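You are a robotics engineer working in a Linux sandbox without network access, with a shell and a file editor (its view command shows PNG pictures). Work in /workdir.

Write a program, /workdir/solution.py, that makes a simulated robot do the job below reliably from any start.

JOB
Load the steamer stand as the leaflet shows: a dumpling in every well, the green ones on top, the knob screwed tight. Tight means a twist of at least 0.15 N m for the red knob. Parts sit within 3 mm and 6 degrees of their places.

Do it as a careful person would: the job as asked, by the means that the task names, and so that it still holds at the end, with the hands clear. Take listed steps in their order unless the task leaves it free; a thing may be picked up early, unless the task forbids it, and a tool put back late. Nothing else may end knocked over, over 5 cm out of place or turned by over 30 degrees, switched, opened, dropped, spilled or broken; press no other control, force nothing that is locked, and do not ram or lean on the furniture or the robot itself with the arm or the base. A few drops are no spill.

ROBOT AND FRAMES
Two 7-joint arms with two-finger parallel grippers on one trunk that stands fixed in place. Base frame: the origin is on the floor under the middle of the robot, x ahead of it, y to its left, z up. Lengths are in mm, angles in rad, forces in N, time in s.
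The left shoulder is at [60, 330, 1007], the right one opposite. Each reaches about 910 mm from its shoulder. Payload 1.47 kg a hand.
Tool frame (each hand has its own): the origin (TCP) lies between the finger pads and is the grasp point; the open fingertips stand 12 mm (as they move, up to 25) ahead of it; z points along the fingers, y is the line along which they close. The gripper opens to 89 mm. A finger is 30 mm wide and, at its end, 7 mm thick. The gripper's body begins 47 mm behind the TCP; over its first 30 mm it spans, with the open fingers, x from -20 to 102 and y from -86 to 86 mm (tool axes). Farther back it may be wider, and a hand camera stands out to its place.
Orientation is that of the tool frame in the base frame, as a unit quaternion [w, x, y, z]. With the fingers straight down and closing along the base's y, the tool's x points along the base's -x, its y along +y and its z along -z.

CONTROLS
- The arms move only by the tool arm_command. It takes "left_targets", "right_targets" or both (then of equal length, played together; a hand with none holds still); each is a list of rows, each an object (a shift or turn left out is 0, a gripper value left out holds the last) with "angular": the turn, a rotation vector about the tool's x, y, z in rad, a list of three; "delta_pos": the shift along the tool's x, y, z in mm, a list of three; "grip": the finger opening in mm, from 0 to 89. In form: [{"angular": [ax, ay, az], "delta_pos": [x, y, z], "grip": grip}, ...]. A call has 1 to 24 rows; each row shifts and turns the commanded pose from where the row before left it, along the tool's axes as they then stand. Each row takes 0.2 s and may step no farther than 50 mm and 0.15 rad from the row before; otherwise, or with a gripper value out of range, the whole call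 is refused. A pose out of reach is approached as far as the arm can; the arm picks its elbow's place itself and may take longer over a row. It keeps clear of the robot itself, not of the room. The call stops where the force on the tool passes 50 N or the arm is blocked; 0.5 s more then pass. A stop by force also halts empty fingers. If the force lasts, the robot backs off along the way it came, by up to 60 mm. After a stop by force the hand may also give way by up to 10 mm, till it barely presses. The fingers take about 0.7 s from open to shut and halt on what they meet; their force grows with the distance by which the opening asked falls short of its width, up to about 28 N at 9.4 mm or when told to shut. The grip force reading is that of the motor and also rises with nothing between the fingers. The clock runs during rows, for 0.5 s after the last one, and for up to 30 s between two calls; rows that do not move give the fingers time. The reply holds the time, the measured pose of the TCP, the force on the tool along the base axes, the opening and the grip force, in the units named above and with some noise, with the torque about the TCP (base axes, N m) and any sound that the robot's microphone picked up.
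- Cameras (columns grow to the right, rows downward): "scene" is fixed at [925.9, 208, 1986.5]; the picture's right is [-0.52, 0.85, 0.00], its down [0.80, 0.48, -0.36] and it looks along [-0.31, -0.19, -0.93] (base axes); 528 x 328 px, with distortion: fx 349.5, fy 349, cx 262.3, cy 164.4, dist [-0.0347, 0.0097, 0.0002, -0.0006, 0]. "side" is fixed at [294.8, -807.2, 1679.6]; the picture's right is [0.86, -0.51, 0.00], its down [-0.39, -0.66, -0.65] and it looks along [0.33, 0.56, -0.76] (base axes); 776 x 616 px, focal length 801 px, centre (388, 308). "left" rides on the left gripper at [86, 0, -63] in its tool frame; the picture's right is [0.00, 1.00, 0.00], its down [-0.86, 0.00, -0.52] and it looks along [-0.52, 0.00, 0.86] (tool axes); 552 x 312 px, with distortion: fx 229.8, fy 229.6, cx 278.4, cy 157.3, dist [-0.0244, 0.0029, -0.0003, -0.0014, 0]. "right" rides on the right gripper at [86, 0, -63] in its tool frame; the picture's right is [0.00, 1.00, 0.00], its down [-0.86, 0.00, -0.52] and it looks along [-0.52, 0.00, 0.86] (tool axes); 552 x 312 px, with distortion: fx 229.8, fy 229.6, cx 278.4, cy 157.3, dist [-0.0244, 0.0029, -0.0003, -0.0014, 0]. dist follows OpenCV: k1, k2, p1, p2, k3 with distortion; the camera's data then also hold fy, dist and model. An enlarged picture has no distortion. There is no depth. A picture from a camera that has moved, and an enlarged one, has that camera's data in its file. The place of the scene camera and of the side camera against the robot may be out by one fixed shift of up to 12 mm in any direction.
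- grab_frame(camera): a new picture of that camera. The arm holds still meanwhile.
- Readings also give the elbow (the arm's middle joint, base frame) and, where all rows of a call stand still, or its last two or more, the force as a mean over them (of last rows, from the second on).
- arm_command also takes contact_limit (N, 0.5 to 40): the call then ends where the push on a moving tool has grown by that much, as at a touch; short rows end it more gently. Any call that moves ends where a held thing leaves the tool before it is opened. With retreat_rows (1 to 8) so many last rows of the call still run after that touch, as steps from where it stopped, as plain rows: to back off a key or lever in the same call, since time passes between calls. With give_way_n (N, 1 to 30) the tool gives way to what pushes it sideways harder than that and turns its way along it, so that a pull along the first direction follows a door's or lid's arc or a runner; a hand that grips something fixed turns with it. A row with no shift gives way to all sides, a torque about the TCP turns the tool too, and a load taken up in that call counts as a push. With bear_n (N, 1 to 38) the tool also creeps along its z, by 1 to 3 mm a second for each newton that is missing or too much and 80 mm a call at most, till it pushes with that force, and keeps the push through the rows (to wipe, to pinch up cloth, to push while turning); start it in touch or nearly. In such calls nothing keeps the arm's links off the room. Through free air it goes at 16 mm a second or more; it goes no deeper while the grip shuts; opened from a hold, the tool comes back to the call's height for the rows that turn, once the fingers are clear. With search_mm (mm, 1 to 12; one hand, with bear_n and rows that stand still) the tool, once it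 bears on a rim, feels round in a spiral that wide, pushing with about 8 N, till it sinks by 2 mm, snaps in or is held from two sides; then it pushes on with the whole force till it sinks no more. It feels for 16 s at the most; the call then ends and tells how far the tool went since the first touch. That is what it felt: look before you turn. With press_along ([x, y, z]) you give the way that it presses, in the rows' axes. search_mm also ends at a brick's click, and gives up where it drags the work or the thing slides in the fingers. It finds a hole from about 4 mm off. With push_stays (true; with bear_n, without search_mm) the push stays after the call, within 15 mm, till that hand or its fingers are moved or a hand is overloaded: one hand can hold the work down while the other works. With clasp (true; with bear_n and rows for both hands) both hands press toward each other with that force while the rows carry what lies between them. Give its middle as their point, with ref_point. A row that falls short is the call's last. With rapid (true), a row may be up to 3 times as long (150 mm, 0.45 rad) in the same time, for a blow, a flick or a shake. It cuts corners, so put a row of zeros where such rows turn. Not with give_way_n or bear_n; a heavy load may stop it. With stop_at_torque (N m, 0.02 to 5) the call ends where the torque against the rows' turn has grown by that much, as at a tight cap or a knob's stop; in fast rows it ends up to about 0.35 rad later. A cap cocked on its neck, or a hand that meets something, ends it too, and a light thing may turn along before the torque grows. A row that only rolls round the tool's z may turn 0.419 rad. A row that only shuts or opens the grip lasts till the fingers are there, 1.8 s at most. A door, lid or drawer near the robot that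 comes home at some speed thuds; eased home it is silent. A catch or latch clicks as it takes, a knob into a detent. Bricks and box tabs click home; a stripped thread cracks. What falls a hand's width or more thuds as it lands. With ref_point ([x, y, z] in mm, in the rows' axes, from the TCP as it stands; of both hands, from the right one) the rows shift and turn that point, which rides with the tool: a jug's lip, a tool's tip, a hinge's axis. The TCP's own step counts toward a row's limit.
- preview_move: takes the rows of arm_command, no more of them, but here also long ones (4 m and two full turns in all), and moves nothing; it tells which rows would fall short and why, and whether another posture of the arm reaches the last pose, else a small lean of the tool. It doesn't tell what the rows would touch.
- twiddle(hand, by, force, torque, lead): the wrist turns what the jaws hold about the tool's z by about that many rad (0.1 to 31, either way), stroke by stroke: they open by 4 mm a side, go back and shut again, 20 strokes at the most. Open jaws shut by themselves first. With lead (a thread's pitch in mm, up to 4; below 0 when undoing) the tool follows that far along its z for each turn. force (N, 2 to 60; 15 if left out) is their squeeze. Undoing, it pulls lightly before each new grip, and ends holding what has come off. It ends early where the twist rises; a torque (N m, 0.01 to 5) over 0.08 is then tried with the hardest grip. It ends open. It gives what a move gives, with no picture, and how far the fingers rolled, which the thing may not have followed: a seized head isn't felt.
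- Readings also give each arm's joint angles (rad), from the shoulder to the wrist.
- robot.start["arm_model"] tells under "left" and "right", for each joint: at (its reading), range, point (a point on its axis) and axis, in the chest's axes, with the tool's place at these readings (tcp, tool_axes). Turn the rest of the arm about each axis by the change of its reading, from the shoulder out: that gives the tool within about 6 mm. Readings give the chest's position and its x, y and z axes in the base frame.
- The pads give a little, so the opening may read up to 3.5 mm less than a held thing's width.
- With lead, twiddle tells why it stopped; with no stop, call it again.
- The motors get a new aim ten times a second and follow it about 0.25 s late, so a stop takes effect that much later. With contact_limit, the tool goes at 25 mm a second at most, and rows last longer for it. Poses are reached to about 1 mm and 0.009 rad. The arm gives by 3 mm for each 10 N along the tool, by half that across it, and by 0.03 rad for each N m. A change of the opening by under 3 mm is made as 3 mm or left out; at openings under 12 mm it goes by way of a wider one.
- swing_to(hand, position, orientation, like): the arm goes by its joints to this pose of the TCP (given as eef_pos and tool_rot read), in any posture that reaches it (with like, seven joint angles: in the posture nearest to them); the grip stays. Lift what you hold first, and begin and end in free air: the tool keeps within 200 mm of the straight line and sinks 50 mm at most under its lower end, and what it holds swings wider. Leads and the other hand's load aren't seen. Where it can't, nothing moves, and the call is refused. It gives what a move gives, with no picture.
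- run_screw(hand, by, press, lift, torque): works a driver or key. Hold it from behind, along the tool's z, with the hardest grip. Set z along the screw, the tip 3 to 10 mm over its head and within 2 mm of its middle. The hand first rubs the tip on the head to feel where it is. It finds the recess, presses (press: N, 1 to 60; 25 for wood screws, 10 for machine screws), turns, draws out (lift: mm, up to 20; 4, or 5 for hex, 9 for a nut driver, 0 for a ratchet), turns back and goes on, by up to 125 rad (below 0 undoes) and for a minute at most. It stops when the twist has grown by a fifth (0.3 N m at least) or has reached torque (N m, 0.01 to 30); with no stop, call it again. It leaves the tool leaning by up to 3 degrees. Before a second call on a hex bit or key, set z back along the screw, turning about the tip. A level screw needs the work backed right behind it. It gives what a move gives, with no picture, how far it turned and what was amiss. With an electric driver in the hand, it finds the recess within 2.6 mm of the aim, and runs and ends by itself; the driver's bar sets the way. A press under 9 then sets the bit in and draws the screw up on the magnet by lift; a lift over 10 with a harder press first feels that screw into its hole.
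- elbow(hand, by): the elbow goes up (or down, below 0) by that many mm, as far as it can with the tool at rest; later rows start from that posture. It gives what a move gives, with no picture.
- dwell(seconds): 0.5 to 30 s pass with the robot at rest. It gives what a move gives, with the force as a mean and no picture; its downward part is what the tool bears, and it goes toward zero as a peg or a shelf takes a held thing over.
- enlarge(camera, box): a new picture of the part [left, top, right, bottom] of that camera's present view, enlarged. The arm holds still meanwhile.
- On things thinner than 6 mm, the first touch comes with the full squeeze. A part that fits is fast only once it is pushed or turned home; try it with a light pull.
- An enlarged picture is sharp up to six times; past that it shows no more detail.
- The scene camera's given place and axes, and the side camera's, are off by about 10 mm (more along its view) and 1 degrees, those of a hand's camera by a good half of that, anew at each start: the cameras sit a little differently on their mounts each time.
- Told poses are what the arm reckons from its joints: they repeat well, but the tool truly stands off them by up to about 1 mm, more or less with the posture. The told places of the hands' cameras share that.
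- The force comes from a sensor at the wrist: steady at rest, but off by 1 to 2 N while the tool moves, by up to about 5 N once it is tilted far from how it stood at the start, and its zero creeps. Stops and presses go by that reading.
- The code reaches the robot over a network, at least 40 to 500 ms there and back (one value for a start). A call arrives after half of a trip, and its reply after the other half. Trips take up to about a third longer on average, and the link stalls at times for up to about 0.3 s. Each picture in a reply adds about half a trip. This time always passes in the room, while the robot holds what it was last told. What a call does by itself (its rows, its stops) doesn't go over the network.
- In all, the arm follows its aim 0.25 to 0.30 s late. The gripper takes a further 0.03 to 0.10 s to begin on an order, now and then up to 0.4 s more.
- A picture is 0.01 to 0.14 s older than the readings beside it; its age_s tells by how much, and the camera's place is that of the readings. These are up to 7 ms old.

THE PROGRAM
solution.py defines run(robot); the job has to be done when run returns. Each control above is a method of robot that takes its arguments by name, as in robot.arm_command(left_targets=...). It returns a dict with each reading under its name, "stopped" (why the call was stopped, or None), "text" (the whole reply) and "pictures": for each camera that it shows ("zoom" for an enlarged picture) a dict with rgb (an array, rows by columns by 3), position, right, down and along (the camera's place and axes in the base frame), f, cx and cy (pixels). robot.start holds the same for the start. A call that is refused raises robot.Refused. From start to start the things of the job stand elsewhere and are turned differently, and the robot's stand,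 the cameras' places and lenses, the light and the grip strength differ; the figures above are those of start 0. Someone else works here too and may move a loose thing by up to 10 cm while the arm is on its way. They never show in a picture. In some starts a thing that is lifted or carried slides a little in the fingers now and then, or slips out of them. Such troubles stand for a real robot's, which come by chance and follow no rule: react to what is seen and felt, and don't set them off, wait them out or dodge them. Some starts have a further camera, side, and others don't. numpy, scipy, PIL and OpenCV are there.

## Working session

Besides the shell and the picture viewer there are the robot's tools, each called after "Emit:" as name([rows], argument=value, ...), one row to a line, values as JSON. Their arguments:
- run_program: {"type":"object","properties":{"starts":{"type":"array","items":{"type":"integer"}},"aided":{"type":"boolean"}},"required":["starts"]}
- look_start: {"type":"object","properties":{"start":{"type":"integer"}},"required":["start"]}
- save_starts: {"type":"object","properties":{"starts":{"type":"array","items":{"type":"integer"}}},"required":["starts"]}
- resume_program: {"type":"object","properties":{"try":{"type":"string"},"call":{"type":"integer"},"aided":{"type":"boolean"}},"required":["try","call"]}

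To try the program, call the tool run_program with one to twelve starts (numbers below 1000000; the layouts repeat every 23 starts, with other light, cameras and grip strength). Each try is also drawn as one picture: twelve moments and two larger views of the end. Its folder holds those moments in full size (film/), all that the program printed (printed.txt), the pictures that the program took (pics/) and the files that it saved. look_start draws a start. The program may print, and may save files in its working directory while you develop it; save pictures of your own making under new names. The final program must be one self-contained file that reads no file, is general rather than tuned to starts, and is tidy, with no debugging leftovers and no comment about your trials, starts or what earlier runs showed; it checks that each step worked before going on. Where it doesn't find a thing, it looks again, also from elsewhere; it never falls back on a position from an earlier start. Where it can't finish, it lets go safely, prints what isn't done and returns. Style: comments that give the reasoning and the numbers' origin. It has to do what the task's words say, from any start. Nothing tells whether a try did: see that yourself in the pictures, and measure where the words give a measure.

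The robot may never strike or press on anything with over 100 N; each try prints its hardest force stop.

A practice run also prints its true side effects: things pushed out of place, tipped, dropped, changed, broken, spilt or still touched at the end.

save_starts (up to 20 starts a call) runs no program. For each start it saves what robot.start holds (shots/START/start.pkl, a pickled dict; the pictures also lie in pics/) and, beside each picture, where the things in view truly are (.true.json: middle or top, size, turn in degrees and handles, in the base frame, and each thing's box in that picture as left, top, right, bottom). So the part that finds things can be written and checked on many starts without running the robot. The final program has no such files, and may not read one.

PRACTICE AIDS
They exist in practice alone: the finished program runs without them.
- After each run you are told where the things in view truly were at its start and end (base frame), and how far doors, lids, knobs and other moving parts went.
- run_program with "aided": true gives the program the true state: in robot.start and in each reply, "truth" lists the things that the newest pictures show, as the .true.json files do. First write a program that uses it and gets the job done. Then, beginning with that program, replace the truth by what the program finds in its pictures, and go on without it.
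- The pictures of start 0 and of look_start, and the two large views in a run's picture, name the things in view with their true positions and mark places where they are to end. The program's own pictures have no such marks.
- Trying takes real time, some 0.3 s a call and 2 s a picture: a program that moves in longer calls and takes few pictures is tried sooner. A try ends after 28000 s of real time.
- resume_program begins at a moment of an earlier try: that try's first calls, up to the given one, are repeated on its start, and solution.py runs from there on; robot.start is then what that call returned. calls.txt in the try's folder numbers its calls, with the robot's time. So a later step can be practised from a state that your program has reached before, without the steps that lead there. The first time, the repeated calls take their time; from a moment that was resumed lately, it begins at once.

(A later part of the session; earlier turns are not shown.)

View /workdir/tmp/m1.png

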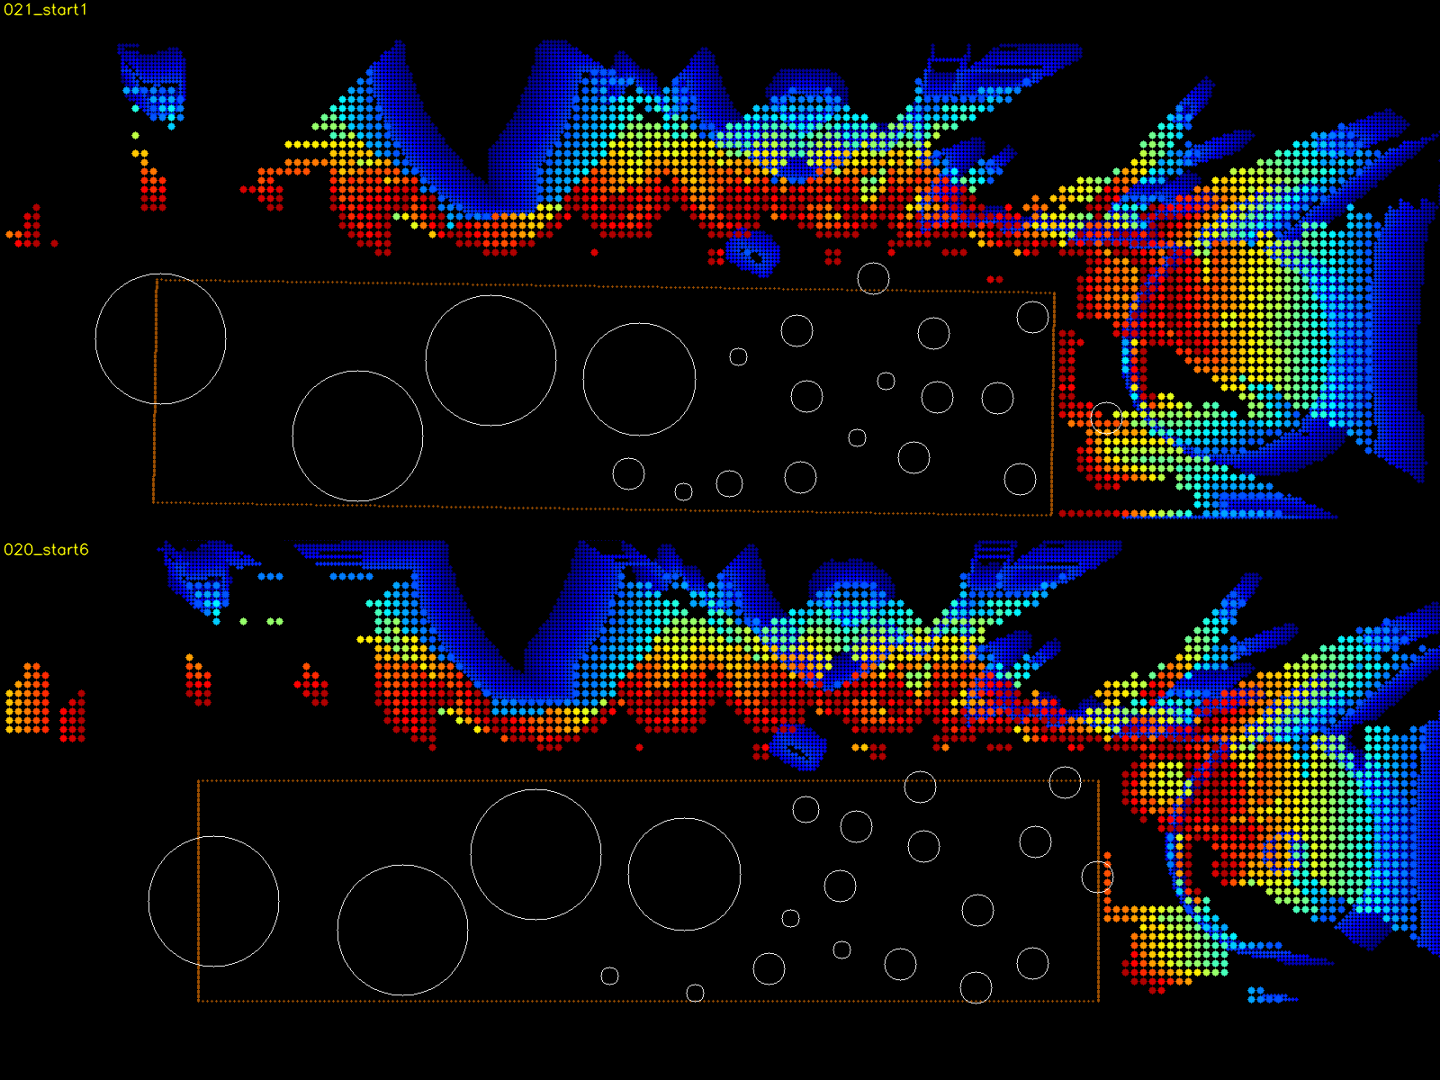

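View /workdir/tmp/m2.png

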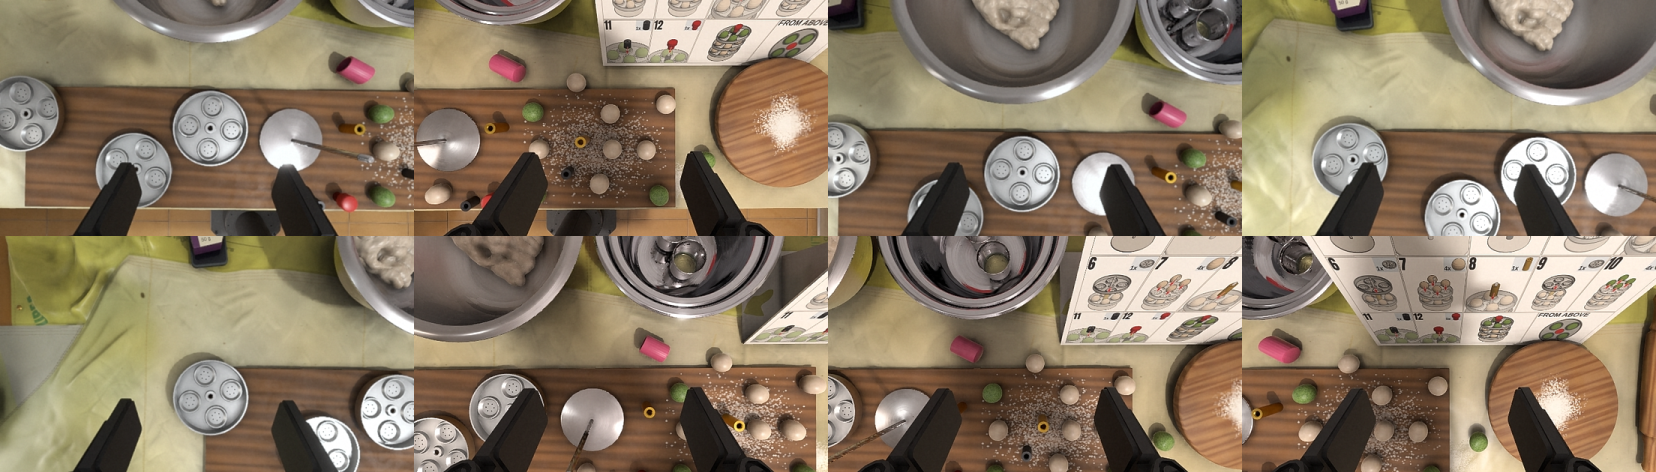

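```bash
cd /workdir && wc -l src/*.py && cat src/a_basics.py src/b_arm.py
```

```text
   91 src/a_basics.py
  171 src/b_arm.py
  188 src/c_camera.py
  235 src/d_shapes.py
  217 src/e_scene.py
  201 src/f_plan.py
  533 src/g_job.py
 1636 total
"""Load the steamer stand as the leaflet shows and screw its knob tight.

Leaflet: short spacer, plate, 4 wheat dumplings, long spacer, plate, 4 wheat dumplings, long spacer,
plate, 4 green dumplings, short spacer, knob.  The tiers stand well above well.

Everything is found with the two hand cameras.  Lengths are in mm and in the base frame unless a name
or a comment says otherwise.
"""
import math
from dataclasses import dataclass, replace
from functools import cached_property

import cv2
import numpy as np
from scipy import ndimage
from scipy.optimize import least_squares
from scipy.spatial import cKDTree
from scipy.spatial.transform import Rotation
import pickle, time, traceback  #DBG
np.set_printoptions(precision=2, suppress=True, linewidth=200)  #DBG
LOG = []  #DBG
def dbg(*a): print(*a)  #DBG

# ----------------------------------------------------------------------------------------------
# Sizes, measured by triangulation in enlarged hand-camera pictures
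# ----------------------------------------------------------------------------------------------
CLOTH_Z = 759.0        # the table's top
BOARD_Z = 769.0        # the long wooden board on it
ROD_TOP = BOARD_Z + 169.0      # the stand's rod, threaded at the top
HUB = 7.5              # a plate's thickness at its hub, where it lies between two spacers

UP = np.array([0.0, 0.0, 1.0])
DOWN = np.diag([-1.0, 1.0, -1.0])            # fingers straight down, camera towards -x


class Trouble(Exception):
    """A step went wrong in a way that a fresh look and another attempt may mend."""


class Lost(Trouble):
    """Something is not where it was last seen."""


def turn(axis, degrees):
    """Rotation matrix (or a stack of them) about an axis."""
    return Rotation.from_rotvec(np.multiply.outer(np.radians(degrees), np.asarray(axis, float))).as_matrix()


def unit(v):
    v = np.asarray(v, float)
    return v / np.maximum(np.linalg.norm(v, axis=-1, keepdims=True), 1e-9)


def heading(degrees):
    a = np.radians(degrees)
    return np.stack([np.cos(a), np.sin(a), np.zeros_like(a)], -1)


def bearing(v):
    return np.degrees(np.arctan2(v[..., 1], v[..., 0]))


def wrap(degrees, period=360.0):
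    return (degrees + period / 2) % period - period / 2


def tilt_of(axis):
    return np.degrees(np.arccos(np.clip(np.asarray(axis)[..., 2], -1, 1)))


def swing(axis):
    """The shortest rotation that takes the vertical to this axis."""
    axis = np.asarray(axis, float)
    pivot = unit(np.cross(UP, axis) + [1e-7, 0, 0])
    return Rotation.from_rotvec(pivot * np.radians(tilt_of(axis))[..., None]).as_matrix()


def attitude(yaw, pitch=0.0):
    """Tool orientation.  The camera stands towards yaw + 180; with pitch > 0 its side goes down."""
    return turn(UP, yaw) @ DOWN @ turn((0, -1, 0), pitch)


def apply(R, v):
    """R @ v for stacks of matrices and vectors."""
    return (R @ np.asarray(v, float)[..., None])[..., 0]


def ring(radius, count, start=0.0):
    return radius * heading(start + np.arange(count) * 360.0 / count)


# ----------------------------------------------------------------------------------------------
# The gripper's shape (tool frame) and the arms' motion
# ----------------------------------------------------------------------------------------------
def fingertip(gap):
    """Tool z of the fingertips: they swing on 55 mm links, from 25 at the most to 12 when wide open."""
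    return math.sqrt(55.0 ** 2 - (gap / 2 - 9.3) ** 2) - 30.0


def finger_boxes(gap):
    """Both fingers with their links, as rows of x, y and z limits."""
    y, z = gap / 2, fingertip(gap)
    one = [(-16, 16, y, y + 6.5, z - 41, z),           # pad and blade
           (-9, 9, y + 6.5, y + 14, z - 50, z - 8),    # backing
           (-14, 14, y, y + 19, z - 70, z - 39),       # knuckle
           (-8, 8, y, y + 35, -80, z - 50),            # outer link
           (-8, 8, y, y + 52, -85, z - 60)]
    return np.array(one + [(a, b, -d, -c, e, f) for a, b, c, d, e, f in one], float)


def corners(boxes):
    return np.stack([boxes[..., [i, 2 + j, 4 + k]] for i in (0, 1) for j in (0, 1) for k in (0, 1)], -2)


BODY_BOXES = np.array([(-23, 23, -53, 53, -77, -47), (-31, 31, -53, 53, -110, -77),
                       (-39, 39, -55, 50, -200, -110), (-48, 48, -48, 48, -300, -190),
                       (-57, -33, -19, 19, -125, -82),                                   # counterweight
                       (76, 104, -22, 22, -100, -63), (90, 114, -22, 22, -102, -75),     # camera
                       (38, 80, -9, 9, -132, -95)], float)                               # its bracket


def hand_boxes(gap):
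    return np.concatenate([finger_boxes(gap), BODY_BOXES])


class Arm:
    """One arm.  Rows shift the commanded pose, so that pose is tracked here in p and R."""

    # From arm_model: joint 6 lies 247 mm behind the TCP and 76 mm aside, at most 649 mm from the shoulder.
    WRIST_BACK, WRIST_ASIDE, STRETCH = 247.0, 76.0, 649.0

    def __init__(self, robot, name):
        self.robot, self.name = robot, name
        self.side = 1 if name == "left" else -1
        self.shoulder = np.array(robot.start["chest position"]) + robot.start["arm_model"][name]["point"][0]
        self.read(robot.start)
        self.p, self.R = self.at, self.at_R
        self.opening = 89.0
        self.held = None       # the part in the fingers, in the tool frame
        self.way_out = None    # while it works among things, the place to which it can safely draw back
        self.camera = Camera(self)

    def read(self, reply):
        get = lambda key: reply[f"{self.name}_{key}"]
        w, x, y, z = get("tool_rot")
        self.at, self.at_R = np.array(get("eef_pos"), float), Rotation.from_quat([x, y, z, w]).as_matrix()
        self.force, self.torque = np.array(get("wrist_force"), float), np.array(get("ft_torque"), float)
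        self.gap, self.squeeze = get("finger_gap"), get("grasp_force")
        self.joints, self.elbow = np.array(get("joint angles")), np.array(get("elbow"))
        self.clock = reply["clock"]  #DBG
        if reply.get("truth"): LOG.append(('truth', reply["truth"]))  #DBG
        return reply

    # ---- what the arm can do ----
    def wrist(self, p, R):
        """Joint 6's place with the arm at its longest, for one pose or a stack of them."""
        z = R[..., 2]
        foot = p - self.WRIST_BACK * z
        to_shoulder = self.shoulder - foot
        return foot + self.WRIST_ASIDE * unit(to_shoulder - (to_shoulder * z).sum(-1, keepdims=True) * z)

    def slack(self, p, R):
        """How much of the arm's length is left over."""
        return self.STRETCH - np.linalg.norm(self.wrist(p, R) - self.shoulder, axis=-1)

    def tucked(self, p, R):
        """These places, drawn in towards the shoulder where they are out of reach."""
        for _ in range(3):
            p = p + unit((self.shoulder - p) * [1, 1, 0]) * np.maximum(3 - self.slack(p, R), 0)[..., None]
        return p

    def clear_of_trunk(self, wrist):
        return (wrist[..., 0] > 230) & (np.linalg.norm(wrist - self.shoulder, axis=-1) > 270)

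    def twist(self, p, R):
        """The tool's roll in degrees, 0..360.  Joint 7 ends at 0 and 360, where the camera faces the shoulder."""
        level = np.swapaxes(swing(-R[..., 2]), -1, -2) @ R
        return (bearing(-level[..., 0]) - bearing(p - self.shoulder)) % 360

    def roll_room(self, p, R):
        """Degrees left before joint 7's end, reckoned both from above and along the tool."""
        to_shoulder = apply(np.swapaxes(R, -1, -2), self.shoulder - p)
        return np.minimum(abs(wrap(self.twist(p, R))), abs(bearing(to_shoulder)))

    def present_twist(self):
        """The commanded twist, on the side of joint 7's end where the joint really is."""
        by_joint = 180 + self.side * math.degrees(self.joints[6])
        return by_joint + wrap(self.twist(self.p, self.R) - by_joint)

    def sweep(self, start, twist, p, R):
        """Poses from start (a pose with this twist) to p, R, rolling the way round that joint 7 allows."""
        p0, R0 = start
        lean0, lean1 = (Rotation.from_matrix(swing(-r[:, 2])).as_rotvec() for r in (R0, R))
        roll = self.twist(p, R) - twist
        count = math.ceil(max(np.linalg.norm(p - p0) / 22, abs(roll) / 4, np.linalg.norm(lean1 - lean0) / 0.07, 1))
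        t = np.arange(1, count + 1) / count
        ps = p0 + np.outer(t, p - p0)
        yaws = twist + roll * t + bearing(ps - self.shoulder)
        return ps, Rotation.from_rotvec(lean0 + np.outer(t, lean1 - lean0)).as_matrix() @ attitude(yaws)

    # ---- moving ----
    def send(self, rows, **options):
        """Play rows, 24 to a call.  True if they ended at a touch that was asked for."""
        for i in range(0, len(rows), 24):
            reply = self.read(self.robot.arm_command(**{self.name + "_targets": rows[i:i + 24]}, **options))
            if reply["stopped"] or "out of reach" in reply["text"]:
                dbg('   !!', self.name, str(reply["stopped"])[:110], [l[:150] for l in reply["text"].split('\n') if 'out of reach' in l], self.at, self.force)  #DBG
                self.p, self.R = self.at, self.at_R
                if "as much as was asked" in str(reply["stopped"]):
                    return True
                raise Trouble(reply["stopped"] or "a pose was out of reach")
        return False

    def follow(self, ps, Rs, step=49.0, rest=0, grip=None, **options):
        """Run through these poses in rows of at most `step` mm and 0.149 rad, then `rest` still rows."""
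        ps, Rs = np.array([self.p, *ps]), Rotation.from_matrix([self.R, *Rs])
        turns = (Rs[:-1].inv() * Rs[1:]).as_rotvec()
        cost = np.maximum(np.linalg.norm(np.diff(ps, axis=0), axis=1) / step, np.linalg.norm(turns, axis=1) / 0.149)
        along = np.r_[0, np.cumsum(cost + 1e-9)]
        rows = []
        for t in np.linspace(0, along[-1], math.ceil(along[-1]) + 1)[1:]:
            i = min(np.searchsorted(along, t), len(cost)) - 1
            part = (t - along[i]) / (along[i + 1] - along[i])
            p, R = ps[i] + part * (ps[i + 1] - ps[i]), (Rs[i] * Rotation.from_rotvec(part * turns[i])).as_matrix()
            rows.append({"delta_pos": (self.R.T @ (p - self.p)).tolist(),
                         "angular": Rotation.from_matrix(self.R.T @ R).as_rotvec().tolist()})
            self.p, self.R = p, R
        if grip is not None:
            rows[0]["grip"] = self.opening = float(grip)
        return self.send(rows + [{}] * rest, **options)

    def line(self, p, R=None, **options):
        return self.follow([p], [self.R if R is None else R], **options)

    def creep(self, p, step=2.5, limit=3.5):
        """Feel the way to p; False if something is in the way.  The moving sensor errs by up to 2 N,
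        so a touch counts only if it comes again at the same place."""
        way, touched = unit(p - self.p), None
        while self.line(p, step=step, contact_limit=limit):
            if touched is not None and (self.at - touched) @ way < 2:
                return False
            touched = self.at
            self.line(touched - 3 * way)
        return True

    def fly(self, p, R):
        """Straight to a pose, or as near to it as the arm reaches; for heights where nothing stands."""
        ps, Rs = self.sweep((self.p, self.R), self.present_twist(), self.tucked(p, R), R)
        self.follow(self.tucked(ps, Rs), Rs, rest=2)

    def grip(self, opening):
        self.opening = float(opening)
        self.send([{"grip": self.opening}])

    def boxes(self, gap):
        """The hand at this gap, with what it holds."""
        if self.held is None:
            return hand_boxes(gap)
        shell = self.held.place(self.held.kind.shell)
        return np.vstack([hand_boxes(gap), np.c_[shell.min(0), shell.max(0)].ravel()])
```

```bash
cd /workdir && cat src/c_camera.py src/d_shapes.py
```

```text
# ----------------------------------------------------------------------------------------------
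# Hand cameras
# ----------------------------------------------------------------------------------------------
CAMERA_LEAN = 31.14    # degrees by which a hand camera looks towards its fingers
CAMERA_AXES = turn((0, -1, 0), CAMERA_LEAN) @ turn(UP, 90)      # right, down and along in the tool frame
PAD_GIVE = 1.5         # the fingers stand about this much farther apart than the gap reads
TONE_WEIGHTS = np.float32([2, 2, 1])       # hue tells more of an edge than brightness does


class View:
    """An enlarged (hence undistorted) picture and the true pose of the camera that took it."""

    def __init__(self, picture, camera, gap):
        self.picture, self.camera = picture, camera
        self.rgb = cv2.GaussianBlur(picture["rgb"].astype(np.float32), (0, 0), 0.7)
        self.f = picture["f"]
        self.centre = np.array([picture["cx"], picture["cy"]]) - 0.5        # in array indices
        self.size = np.array(self.rgb.shape[1::-1])
        told = np.column_stack([picture["right"], picture["down"], picture["along"]])
        tool_R = Rotation.from_matrix(told @ CAMERA_AXES.T).as_matrix()
        tool_p = np.array(picture["position"]) - tool_R @ camera.told_place
        self.C, self.A = tool_p + tool_R @ camera.place, tool_R @ camera.axes
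        self.covered = np.zeros(self.rgb.shape[:2], np.float32)
        for box in finger_boxes(gap + PAD_GIVE) + [-2, 2, -0.5, 0.5, 0, 0.5]:
            self.cover(tool_p + corners(box) @ tool_R.T)

    def project(self, points):
        d = (points - self.C) @ self.A
        return self.centre + self.f * d[..., :2] / np.maximum(d[..., 2:], 1.0)

    def rays(self, uv):
        d = (np.asarray(uv, float) - self.centre) / self.f
        return np.concatenate([d, np.ones_like(d[..., :1])], -1) @ self.A.T

    def at_height(self, uv, z):
        d = self.rays(uv)
        return self.C + d * (z - self.C[2]) / np.minimum(d[..., 2:], -1e-3)

    def scale(self, point):
        """Pixels per mm at this point."""
        return self.f / np.maximum((point - self.C) @ self.A[:, 2], 1.0)

    def holds(self, uv, border=0.0):
        return ((uv >= border) & (uv <= self.size - 1 - border)).all(-1)

    def shows(self, uv, border=3.0):
        """Which of these pixels lie in the picture and are not known to be covered."""
        return self.holds(uv, border) & (sample(self.covered, uv) < 0.5)

    def cover(self, points):
        """Leave out what lies behind a convex body."""
        if len(points):
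            cv2.fillConvexPoly(self.covered, cv2.convexHull(np.clip(self.project(points), -3e4, 3e4).astype(np.int32)), 1)

    @cached_property
    def raw_tone(self):
        red, green, blue = np.moveaxis(np.log(self.rgb + 4), -1, 0)
        return np.dstack([red - green, blue - green, green])

    @cached_property
    def tone(self):
        """Log of red/green, of blue/green and of green, each less the board's: free of cast and exposure."""
        return self.raw_tone - self.camera.tint.astype(np.float32)

    @cached_property
    def contrast(self):
        """Change of tone across two pixels."""
        steps = [cv2.Sobel(self.raw_tone, -1, *d, scale=0.25) * TONE_WEIGHTS for d in ((1, 0), (0, 1))]
        return np.sqrt((np.square(steps)).sum((0, 3)))


def sample(image, uv):
    """Bilinear values of an image at pixel places of any shape."""
    flat = uv.reshape(-1, 2).astype(np.float32)
    padded = np.pad(flat, ((0, 256 - len(flat) % 256), (0, 0))).reshape(-1, 256, 2)       # remap wants a picture
    values = cv2.remap(image, padded, None, cv2.INTER_LINEAR, borderMode=cv2.BORDER_REPLICATE)
    return values.reshape(-1, *image.shape[2:])[:len(flat)].reshape(uv.shape[:-1] + image.shape[2:])


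def peak_place(values, places, width):
    """Sub-sample place of the highest peak in each row, from the peak's upper half."""
    top = values.argmax(-1)[..., None]
    weight = np.clip(values - 0.5 * values.max(-1, keepdims=True), 0, None)
    weight = weight * (abs(np.arange(values.shape[-1]) - top) <= width) + 1e-9
    return (weight * places).sum(-1) / weight.sum(-1)


class Camera:
    """A hand camera.  It sits some 6 mm and 0.6 degrees off its told pose, far too much for threading
    a part onto the rod, so its true pose is worked out from the outlines of the fingers."""

    WIDTH, HEIGHT = 552, 312

    def __init__(self, arm):
        self.arm = arm
        self.lens = arm.robot.start["pictures"][arm.name]
        self.told_place = np.array([86.2, 0.0, -63.3])
        self.place, self.axes = self.told_place, CAMERA_AXES
        self.tint = np.array([0.3, -0.3, 4.4])      # the board's tone, until it has been measured

    def shoot(self, box):
        box = np.clip(np.round(box), 0, [self.WIDTH, self.HEIGHT] * 2).astype(int).tolist()
        reply = self.arm.robot.enlarge(camera=self.arm.name, box=box)
        picture = reply["pictures"]["zoom"]
        if reply.get("truth"): LOG.append(('truth', reply["truth"]))  #DBG
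        view = View(picture, self, self.arm.gap)
        view.n = sum(1 for e in LOG if e[0] == 'pic'); LOG.append(('pic', dict(hand=self.arm.name, gap=self.arm.gap, told=self.told_place, place=self.place, axes=self.axes, tint=self.tint, clock=self.arm.clock, joints=self.arm.joints, at=self.arm.at, aim=self.arm.p, by=traceback.extract_stack(limit=4)[0].name + '/' + traceback.extract_stack(limit=3)[0].name + '/' + traceback.extract_stack(limit=2)[0].name)))  #DBG
        return view

    def shoot_at(self, point, radius):
        """A picture of all within `radius` of a point."""
        d = (self.arm.at_R.T @ (point - self.arm.at) - self.place) @ self.axes
        middle = np.array([self.lens["cx"], self.lens["cy"]]) + self.lens["f"] * d[:2] / d[2]
        half = np.clip(self.lens["f"] * radius * np.linalg.norm(d) / d[2] ** 2, 24, 155)
        middle = np.clip(middle, half, np.array([self.WIDTH, self.HEIGHT]) - half)
        return self.shoot(np.r_[middle - half, middle + half])

    def pose_for(self, point, distance, yaw, slant):
        """Tool pose that looks at a point from this far, `slant` degrees off the vertical."""
        R = attitude(yaw, np.asarray(slant) - CAMERA_LEAN)
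        return point - distance * apply(R, self.axes[:, 2]) - apply(R, self.place), R

    @staticmethod
    def finger_edges(shut, side):
        """Points on one finger's outline (tool frame), the edges' directions and their outward sides."""
        edges = [((15, 2.6, 0), (15, 5.2, 0), (0, 0, 1), 5),                           # tip
                 ((17.4, 5.95, -4), (17.4, 5.95, -12 if shut else -9), (0, 1, 0), 8)]  # blade
        if shut:
            edges += [((9.1, 12.85, -15), (9.1, 12.85, -36), (0, 1, 0), 20)]           # backing
        else:
            edges += [((10, 0, 0), (-10, 0, 0), (0, -1, 0), 12),                       # pad's end
                      ((-14.5, 0, -5), (-14.5, 0, -28), (0, -1, 0), 20)]               # pad's far side
        origin = np.array([0, 0, 23.15] if shut else [0, 44.43, 10.97])
        rows = [(origin + point, np.subtract(b, a), out) for a, b, out, n in edges for point in np.linspace(a, b, n)]
        return np.swapaxes(np.array(rows) * [1, side, 1], 0, 1)

    def calibrate(self):
        """Fit the camera's pose to the open and the shut fingers.  False if they don't stand out here."""
        arm = self.arm
        arm.grip(0)
        shut = self.shoot([200, 170, 356, 270])
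        self.told_place = arm.at_R.T @ (shut.picture["position"] - arm.at)
        arm.grip(89)
        views = [(shut, True, -1), (shut, True, 1),
                 (self.shoot([60, 180, 230, 312]), False, -1), (self.shoot([326, 180, 496, 312]), False, 1)]
        return self.fit_fingers(views)

    def fit_fingers(self, views):
        def pixels(view, points, x):
            d = (points - x[..., None, :3]) @ Rotation.from_rotvec(x.reshape(-1, 6)[0, 3:]).as_matrix() @ CAMERA_AXES
            return view.centre + view.f * d[..., :2] / d[..., 2:]

        def outline(view, edges, x):
            points, along, out = edges
            uv = pixels(view, points, x)
            normal = unit((pixels(view, points + 0.01 * along, x) - uv)[:, ::-1] * [1, -1])
            return uv, normal * np.sign(((pixels(view, points + 0.1 * out, x) - uv) * normal).sum(1))[:, None]

        views = [(view, view.rgb.mean(2), self.finger_edges(shut, side)) for view, shut, side in views]
        # First the shift alone, on a grid: the fingers are darker than whatever lies behind them.
        x = np.r_[self.told_place, 0, 0, 0]
        grid = x + np.pad(np.mgrid[-18:19:1.2, -18:19:1.2, -18:19:1.2].reshape(3, -1).T, ((0, 0), (0, 3)))
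        score = 0
        for view, grey, edges in views:
            normal, uv, dim = outline(view, edges, x)[1][::2], pixels(view, edges[0][::2], grid), np.log(grey + 15)
            score = score + np.clip(sample(dim, uv + 6 * normal) - sample(dim, uv - 6 * normal), 0, 0.5).sum(1)
        x = grid[score.argmax()]
        # Then all six degrees of freedom, on edges sought ever closer to the model's.
        for reach in (12, 12, 8, 5, 4):
            found = []
            for view, grey, edges in views:
                uv, normal = outline(view, edges, x)
                t = np.arange(-reach, reach + 0.1, 0.25)
                profile = sample(grey, uv[:, None] + t[:, None] * normal[:, None])
                rise = profile[:, 4:] - profile[:, :-4]
                offset = peak_place(rise / (profile[:, :-4] + 30) if reach > 5 else rise, t[2:-2], 9)
                good = (rise.max(1) > 4) & view.holds(uv, 8)
                found.append((view, edges[0][good], (uv + offset[:, None] * normal)[good], normal[good]))
            if min(len(points) for _, points, _, _ in found) < 12:
                return False
            fit = least_squares(lambda x: np.concatenate([((pixels(v, P, x) - uv) * n).sum(1) for v, P, uv, n in found]),
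                                x, loss="soft_l1", f_scale=0.3, x_scale=[1, 1, 1, 0.01, 0.01, 0.01])
            x = fit.x
        self.place, self.axes = x[:3], Rotation.from_rotvec(x[3:]).as_matrix() @ CAMERA_AXES
        dbg('calib', self.arm.name, x[:3] - self.told_place, np.degrees(x[3:]), (abs(fit.fun) < 0.8).sum(), len(fit.fun), self.told_place)  #DBG
        return (abs(fit.fun) < 0.8).sum() >= 100        # of 156 points


# ----------------------------------------------------------------------------------------------
# The parts, and how their outlines are fitted to pictures
# ----------------------------------------------------------------------------------------------
# Colours, as tests on View.tone: a is redness, b blueness and l lightness, all 0 for the board.
def is_wheat(a, b, l):
    return (a > -0.27) & (a < -0.09) & (a + b > -0.10) & (a + b < 0.08) & (l > -0.7)


def is_green(a, b, l):
    return (a < -0.33) & (a + b < -0.40)


def is_brass(a, b, l):
    return (b < -0.42) & (a > -0.22) & (a < 0.45)


def is_black(a, b, l):
    return (l < -0.05) & (b > 0.19) & (a < -0.12) & (a + b > -0.03) | (l < -1.2) & (a + b > -0.2) & (a < 0.3)


def is_red(a, b, l):
    return (a > 0.40) & (b < 0.30 + 0.15 * a)


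def is_steel(a, b, l):
    return (a < -0.13) & (b > 0.15) & (a + b > -0.07) & (l > -0.2)


def is_cloth(a, b, l):
    return (a < -0.10) & (a > -0.40) & (a + b < -0.06)


def is_wood(a, b, l):
    return (a > -0.13) & (a < 0.22) & (abs(b) < 0.30)


def lathe(profile, spacing=6.0):
    """Points about this far apart on the surface that a profile sweeps round the z axis."""
    steps = [np.linspace(a, b, math.ceil(math.dist(a, b) / spacing), endpoint=False) for a, b in zip(profile, profile[1:])]
    return np.concatenate([ring(r, max(round(2 * math.pi * r / spacing), 1)) + UP * h
                           for r, h in [*np.concatenate(steps), profile[-1]]])


@dataclass(eq=False)
class Kind:
    """A part of round section.  Each piece is a convex profile of (radius, height) pairs."""
    name: str
    pieces: list
    colour: object = None
    trust: tuple = (0.25, -0.25)       # what a mm of its colour, and of another, counts towards being inside

    def __post_init__(self):
        self.radius, self.height = np.concatenate(self.pieces).max(0)
        self.rings = [np.concatenate([ring(r, 48) + UP * (h - self.height / 2) for r, h in piece])
                      for piece in self.pieces]
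        self.shell = np.concatenate([lathe([(0, piece[0][1]), *piece, (0, piece[-1][1])])
                                     for piece in self.pieces]) - UP * self.height / 2


BUN = [[(12, 0), (15.9, 2.5), (18.9, 8.9), (18.6, 16), (14.8, 23.4), (8.4, 28), (0, 29)]]
WHEAT, GREEN = Kind("wheat dumpling", BUN, is_wheat, (0.04, -0.08)), Kind("green dumpling", BUN, is_green)
SHORT = Kind("short spacer", [[(10, 0), (10, 22)]], is_black, (0.15, 0.0))      # their sides mirror the board
LONG = Kind("long spacer", [[(10, 0), (10, 38)]], is_brass, (0.15, 0.0))
KNOB = Kind("knob", [[(10.4, 0), (10.4, 17)], [(15.7, 17), (15.7, 28.5), (14.4, 30)]], is_red)
PLATE = Kind("plate", [[(73, 17)]], is_steel)      # the rim alone: the wall below it mirrors the table
FOOT = Kind("stand", [[(63.5, 5), (0, 12)]], is_steel)
ROD = Kind("rod", [[(4, 0), (4, 28.7), (2.8, 30)]])                    # its top 30 mm
DUMPLINGS, SPACERS = (WHEAT, GREEN), (SHORT, LONG)
WELLS = ring(43, 4) + UP * (4 - PLATE.height / 2)                      # their floors, from a plate's centre
VENTS = np.array([well + ring(8, 6, bearing(well)) for well in WELLS])  # six dark holes in each
PLATE.shell = np.concatenate([lathe([(71, 0), (73.5, 17), (70, 17), (69, 5)]), lathe([(11, HUB), (6, HUB)]),
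                              *(well + UP * PLATE.height / 2 + ring(21, 22) + UP * 4 for well in WELLS)]) - UP * PLATE.height / 2
FOOT.shell = np.concatenate([lathe([(64, 5), (10, 12)], 8), lathe([(4.2, 12), (4.2, 169)], 5)]) - UP * FOOT.height / 2


@dataclass(eq=False)
class Thing:
    kind: Kind
    centre: np.ndarray         # half way up its axis
    frame: np.ndarray          # z is its axis
    match: float = 0.0         # the share of its outline that the pictures bore out
    sure: bool = False         # whether it is known which way up it lies
    misses: int = 0            # how often the hand has failed to take it

    @property
    def axis(self):
        return self.frame[:, 2]

    def place(self, points):
        return self.centre + points @ self.frame.T

    def carried(self, p, R):
        """Where it is in the base frame, if it is given in a frame of this pose."""
        return replace(self, centre=p + R @ self.centre, frame=R @ self.frame)

    def seen_from(self, p, R):
        return self.carried(-R.T @ p, R.T)

    def moved(self, x, match=0.0):
        """Shifted by x[:3] and turned by the rotation vector x[3:]."""
        return replace(self, centre=self.centre + x[:3], frame=Rotation.from_rotvec(x[3:]).as_matrix() @ self.frame, match=match)

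    def bottom(self):
        return self.place(self.kind.shell)[:, 2].min()


def standing(kind, point, floor, yaw=0.0):
    return Thing(kind, np.r_[point[:2], floor + kind.height / 2], turn(UP, yaw))


def outline(view, thing, count=72):
    """Visible points on a thing's silhouette: in space, in the picture, and their outward normals."""
    hulls, rows = [], []
    for rings in thing.kind.rings:
        points = thing.place(rings)
        uv = view.project(points)
        order = cv2.convexHull(uv.astype(np.float32), returnPoints=False)[:, 0]
        hulls.append(np.c_[points, uv][np.r_[order, order[0]]])
    loops = list(hulls)
    facing = unit(view.C - thing.centre) @ thing.axis
    if thing.kind in (SHORT, LONG, ROD) and abs(facing) > 0.65:      # a flat end's rim stands out all round
        end = slice(-48, None) if facing > 0 else slice(0, 48)
        order = cv2.convexHull(uv[end].astype(np.float32), returnPoints=False)[:, 0]
        loops.append(np.c_[points, uv][end][np.r_[order, order[0]]])
    for hull in loops:
        steps = np.diff(hull, axis=0)
        along = np.r_[0, np.cumsum(np.hypot(steps[:, 3], steps[:, 4]) + 1e-6)]
        t = (np.arange(count) + 0.5) / count * along[-1]
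        i = np.searchsorted(along, t) - 1
        row = np.c_[hull[i] + steps[i] * ((t - along[i]) / np.diff(along)[i])[:, None], unit(steps[i][:, [4, 3]] * [1, -1])]
        for other in hulls if len(hulls) > 1 else []:
            if other is not hull:
                contour = other[:, 3:].astype(np.float32)
                row = row[[cv2.pointPolygonTest(contour, tuple(uv), True) < -1 for uv in row[:, 3:5]]]
        rows.append(row)
    rows = np.concatenate(rows)
    rows = rows[view.shows(rows[:, 3:5])]
    return rows[:, :3], rows[:, 3:5], rows[:, 5:]


def seek_edges(view, kind, uv, normal, scale, reach):
    """Along each normal, the likeliest edge within `reach` mm: its offset in mm and its strength, 0..1."""
    t = np.arange(-math.ceil(reach * scale) - 3, math.ceil(reach * scale) + 3.1, 0.5)
    lines = uv[:, None] + t[:, None] * normal[:, None]
    aside = normal[:, None, ::-1] * [1, -1]
    tone = sum(sample(view.tone, lines + k * aside) for k in (-1, 0, 1)) / 3
    step = np.linalg.norm((tone[:, 4:] - tone[:, :-4]) * TONE_WEIGHTS, axis=-1)
    strength, t = step / (step + 0.15), t[2:-2]
    score = strength - 0.1 * abs(t) / (reach * scale) - 9 * (abs(t) > reach * scale)
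    if kind.colour:
        inside = kind.colour(*np.moveaxis(tone[:, 2:-2], -1, 0))
        score += np.cumsum(np.where(inside, *kind.trust), 1) * 0.5 / scale
    if kind is WHEAT:      # it is as pale as flour and cloth, but smooth: its edge is the first from inside
        score[:, 7:] -= np.maximum.accumulate(strength, 1)[:, :-7]
    best = score.argmax(1)
    near = abs(np.arange(len(t)) - best[:, None]) <= 4
    # Halfway up a step is found in plain intensities; logarithms would pull it towards the dark side.
    plain = sample(view.rgb, lines)
    rise = np.linalg.norm(plain[:, 3:-1] - plain[:, 1:-3], axis=-1)
    return peak_place(rise * near, t, 4) / scale, (strength * near).max(1)


def fit_outline(views, guess, slack, reaches=(6, 4, 2, 1.2), tolerance=0.6, axes=np.eye(3)):
    """Move and tilt a thing until its silhouettes lie on the pictures' edges.

    `slack` says how far it may plausibly be from the guess: mm along the three axes, then degrees of tilt."""
    thing = replace(guess, match=0.0)
    firmness = np.eye(6) / math.radians(slack[3]) ** 2
    firmness[:3, :3] = axes / np.square(slack[:3]) @ axes.T
    for reach in reaches:
        rows, offsets, weights = [], [], []
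        for view in views:
            points, uv, normal = outline(view, thing)
            if len(uv) >= 12:
                scale = float(view.scale(thing.centre))
                offset, strength = seek_edges(view, thing.kind, uv, normal, scale, reach)
                out = np.c_[normal, -((uv - view.centre) * normal).sum(1) / view.f] @ view.A.T
                out *= (view.scale(points) / scale)[:, None]
                rows.append(np.c_[out, np.cross(points - thing.centre, out)])
                offsets.append(offset)
                weights.append(np.clip((strength - 0.2) / 0.2, 0, 1))
        if not rows:
            return thing
        rows, offsets, weights = map(np.concatenate, (rows, offsets, weights))
        strayed = np.r_[thing.centre - guess.centre, np.cross(guess.axis, thing.axis)]
        x = np.zeros(6)
        for spread in np.maximum(reach * np.array([1, 0.5, 0.3, 0.2, 0.2]), 0.3):
            w = weights / (1 + ((offsets - rows @ x) / spread) ** 2) ** 2       # edge points err by about 1 mm
            x = np.linalg.solve(rows.T @ (w[:, None] * rows) + firmness + np.diag([0, 0, 0, 3, 3, 3]),
                                rows.T @ (w * offsets) - firmness @ strayed)
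        thing = thing.moved(x, (weights / (1 + ((offsets - rows @ x) / tolerance) ** 4)).mean())
    return thing


def dark_spots(view, scale):
    """Centres of the spots that are of a vent's size (2.4 mm) and darker than all round them."""
    grey = view.rgb.mean(2)
    around = cv2.morphologyEx(grey, cv2.MORPH_CLOSE, disc(2.5 * scale))
    dark = 1 - grey / (around + 1)
    count, labels, stats, _ = cv2.connectedComponentsWithStats((dark > 0.2).astype(np.uint8))
    size, area = stats[:, 2:4].max(1) / scale, stats[:, 4] / scale ** 2
    keep = np.nonzero((area > 0.5) & (size < 5) & (np.arange(count) > 0))[0]
    return np.reshape(ndimage.center_of_mass(dark - 0.15, labels, keep), (-1, 2))[:, ::-1]


def fit_vents(views, guess, slack, reach=12.0):
    """Fit a plate's pose to its vents, sought within `reach` mm of the guess.  Its match is their count.

    `slack`: mm along x, y and z, degrees of tilt and of yaw."""
    pairs = []
    for view in views:
        spots = dark_spots(view, float(view.scale(guess.centre)))
        for vents in VENTS if len(spots) >= 4 else []:
            uv, scale = view.project(guess.place(vents)), view.scale(guess.place(vents[0]))
            shifts = (spots[:, None] - uv).reshape(-1, 2)
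            shifts = shifts[np.linalg.norm(shifts, axis=1) < reach * scale]
            if len(shifts):
                miss, nearest = cKDTree(spots).query(uv + shifts[:, None])
                best = np.minimum(miss, 2 * scale).sum(1).argmin()
                hit = miss[best] < 2 * scale
                if hit.sum() >= 4:          # a hexagon that is off by one side shares two corners only
                    pairs.append((view, vents[hit], spots[nearest[best, hit]], scale))
    if not pairs:
        return replace(guess, match=0)
    firmness = 1 / np.r_[slack[:3], np.radians([slack[3], slack[3], slack[4]])]
    errors = lambda x: np.concatenate([(v.project(guess.moved(x).place(P)) - uv) / s for v, P, uv, s in pairs])
    x = least_squares(lambda x: np.r_[errors(x).ravel(), 0.3 * firmness * x], np.zeros(6), loss="soft_l1",
                      f_scale=0.3, x_scale=[1, 1, 1, 0.02, 0.02, 0.02]).x
    return guess.moved(x, (np.linalg.norm(errors(x), axis=1) < 1.2).sum())


def disc(radius):
    return cv2.getStructuringElement(cv2.MORPH_ELLIPSE, (2 * max(round(radius), 1) + 1,) * 2)
```

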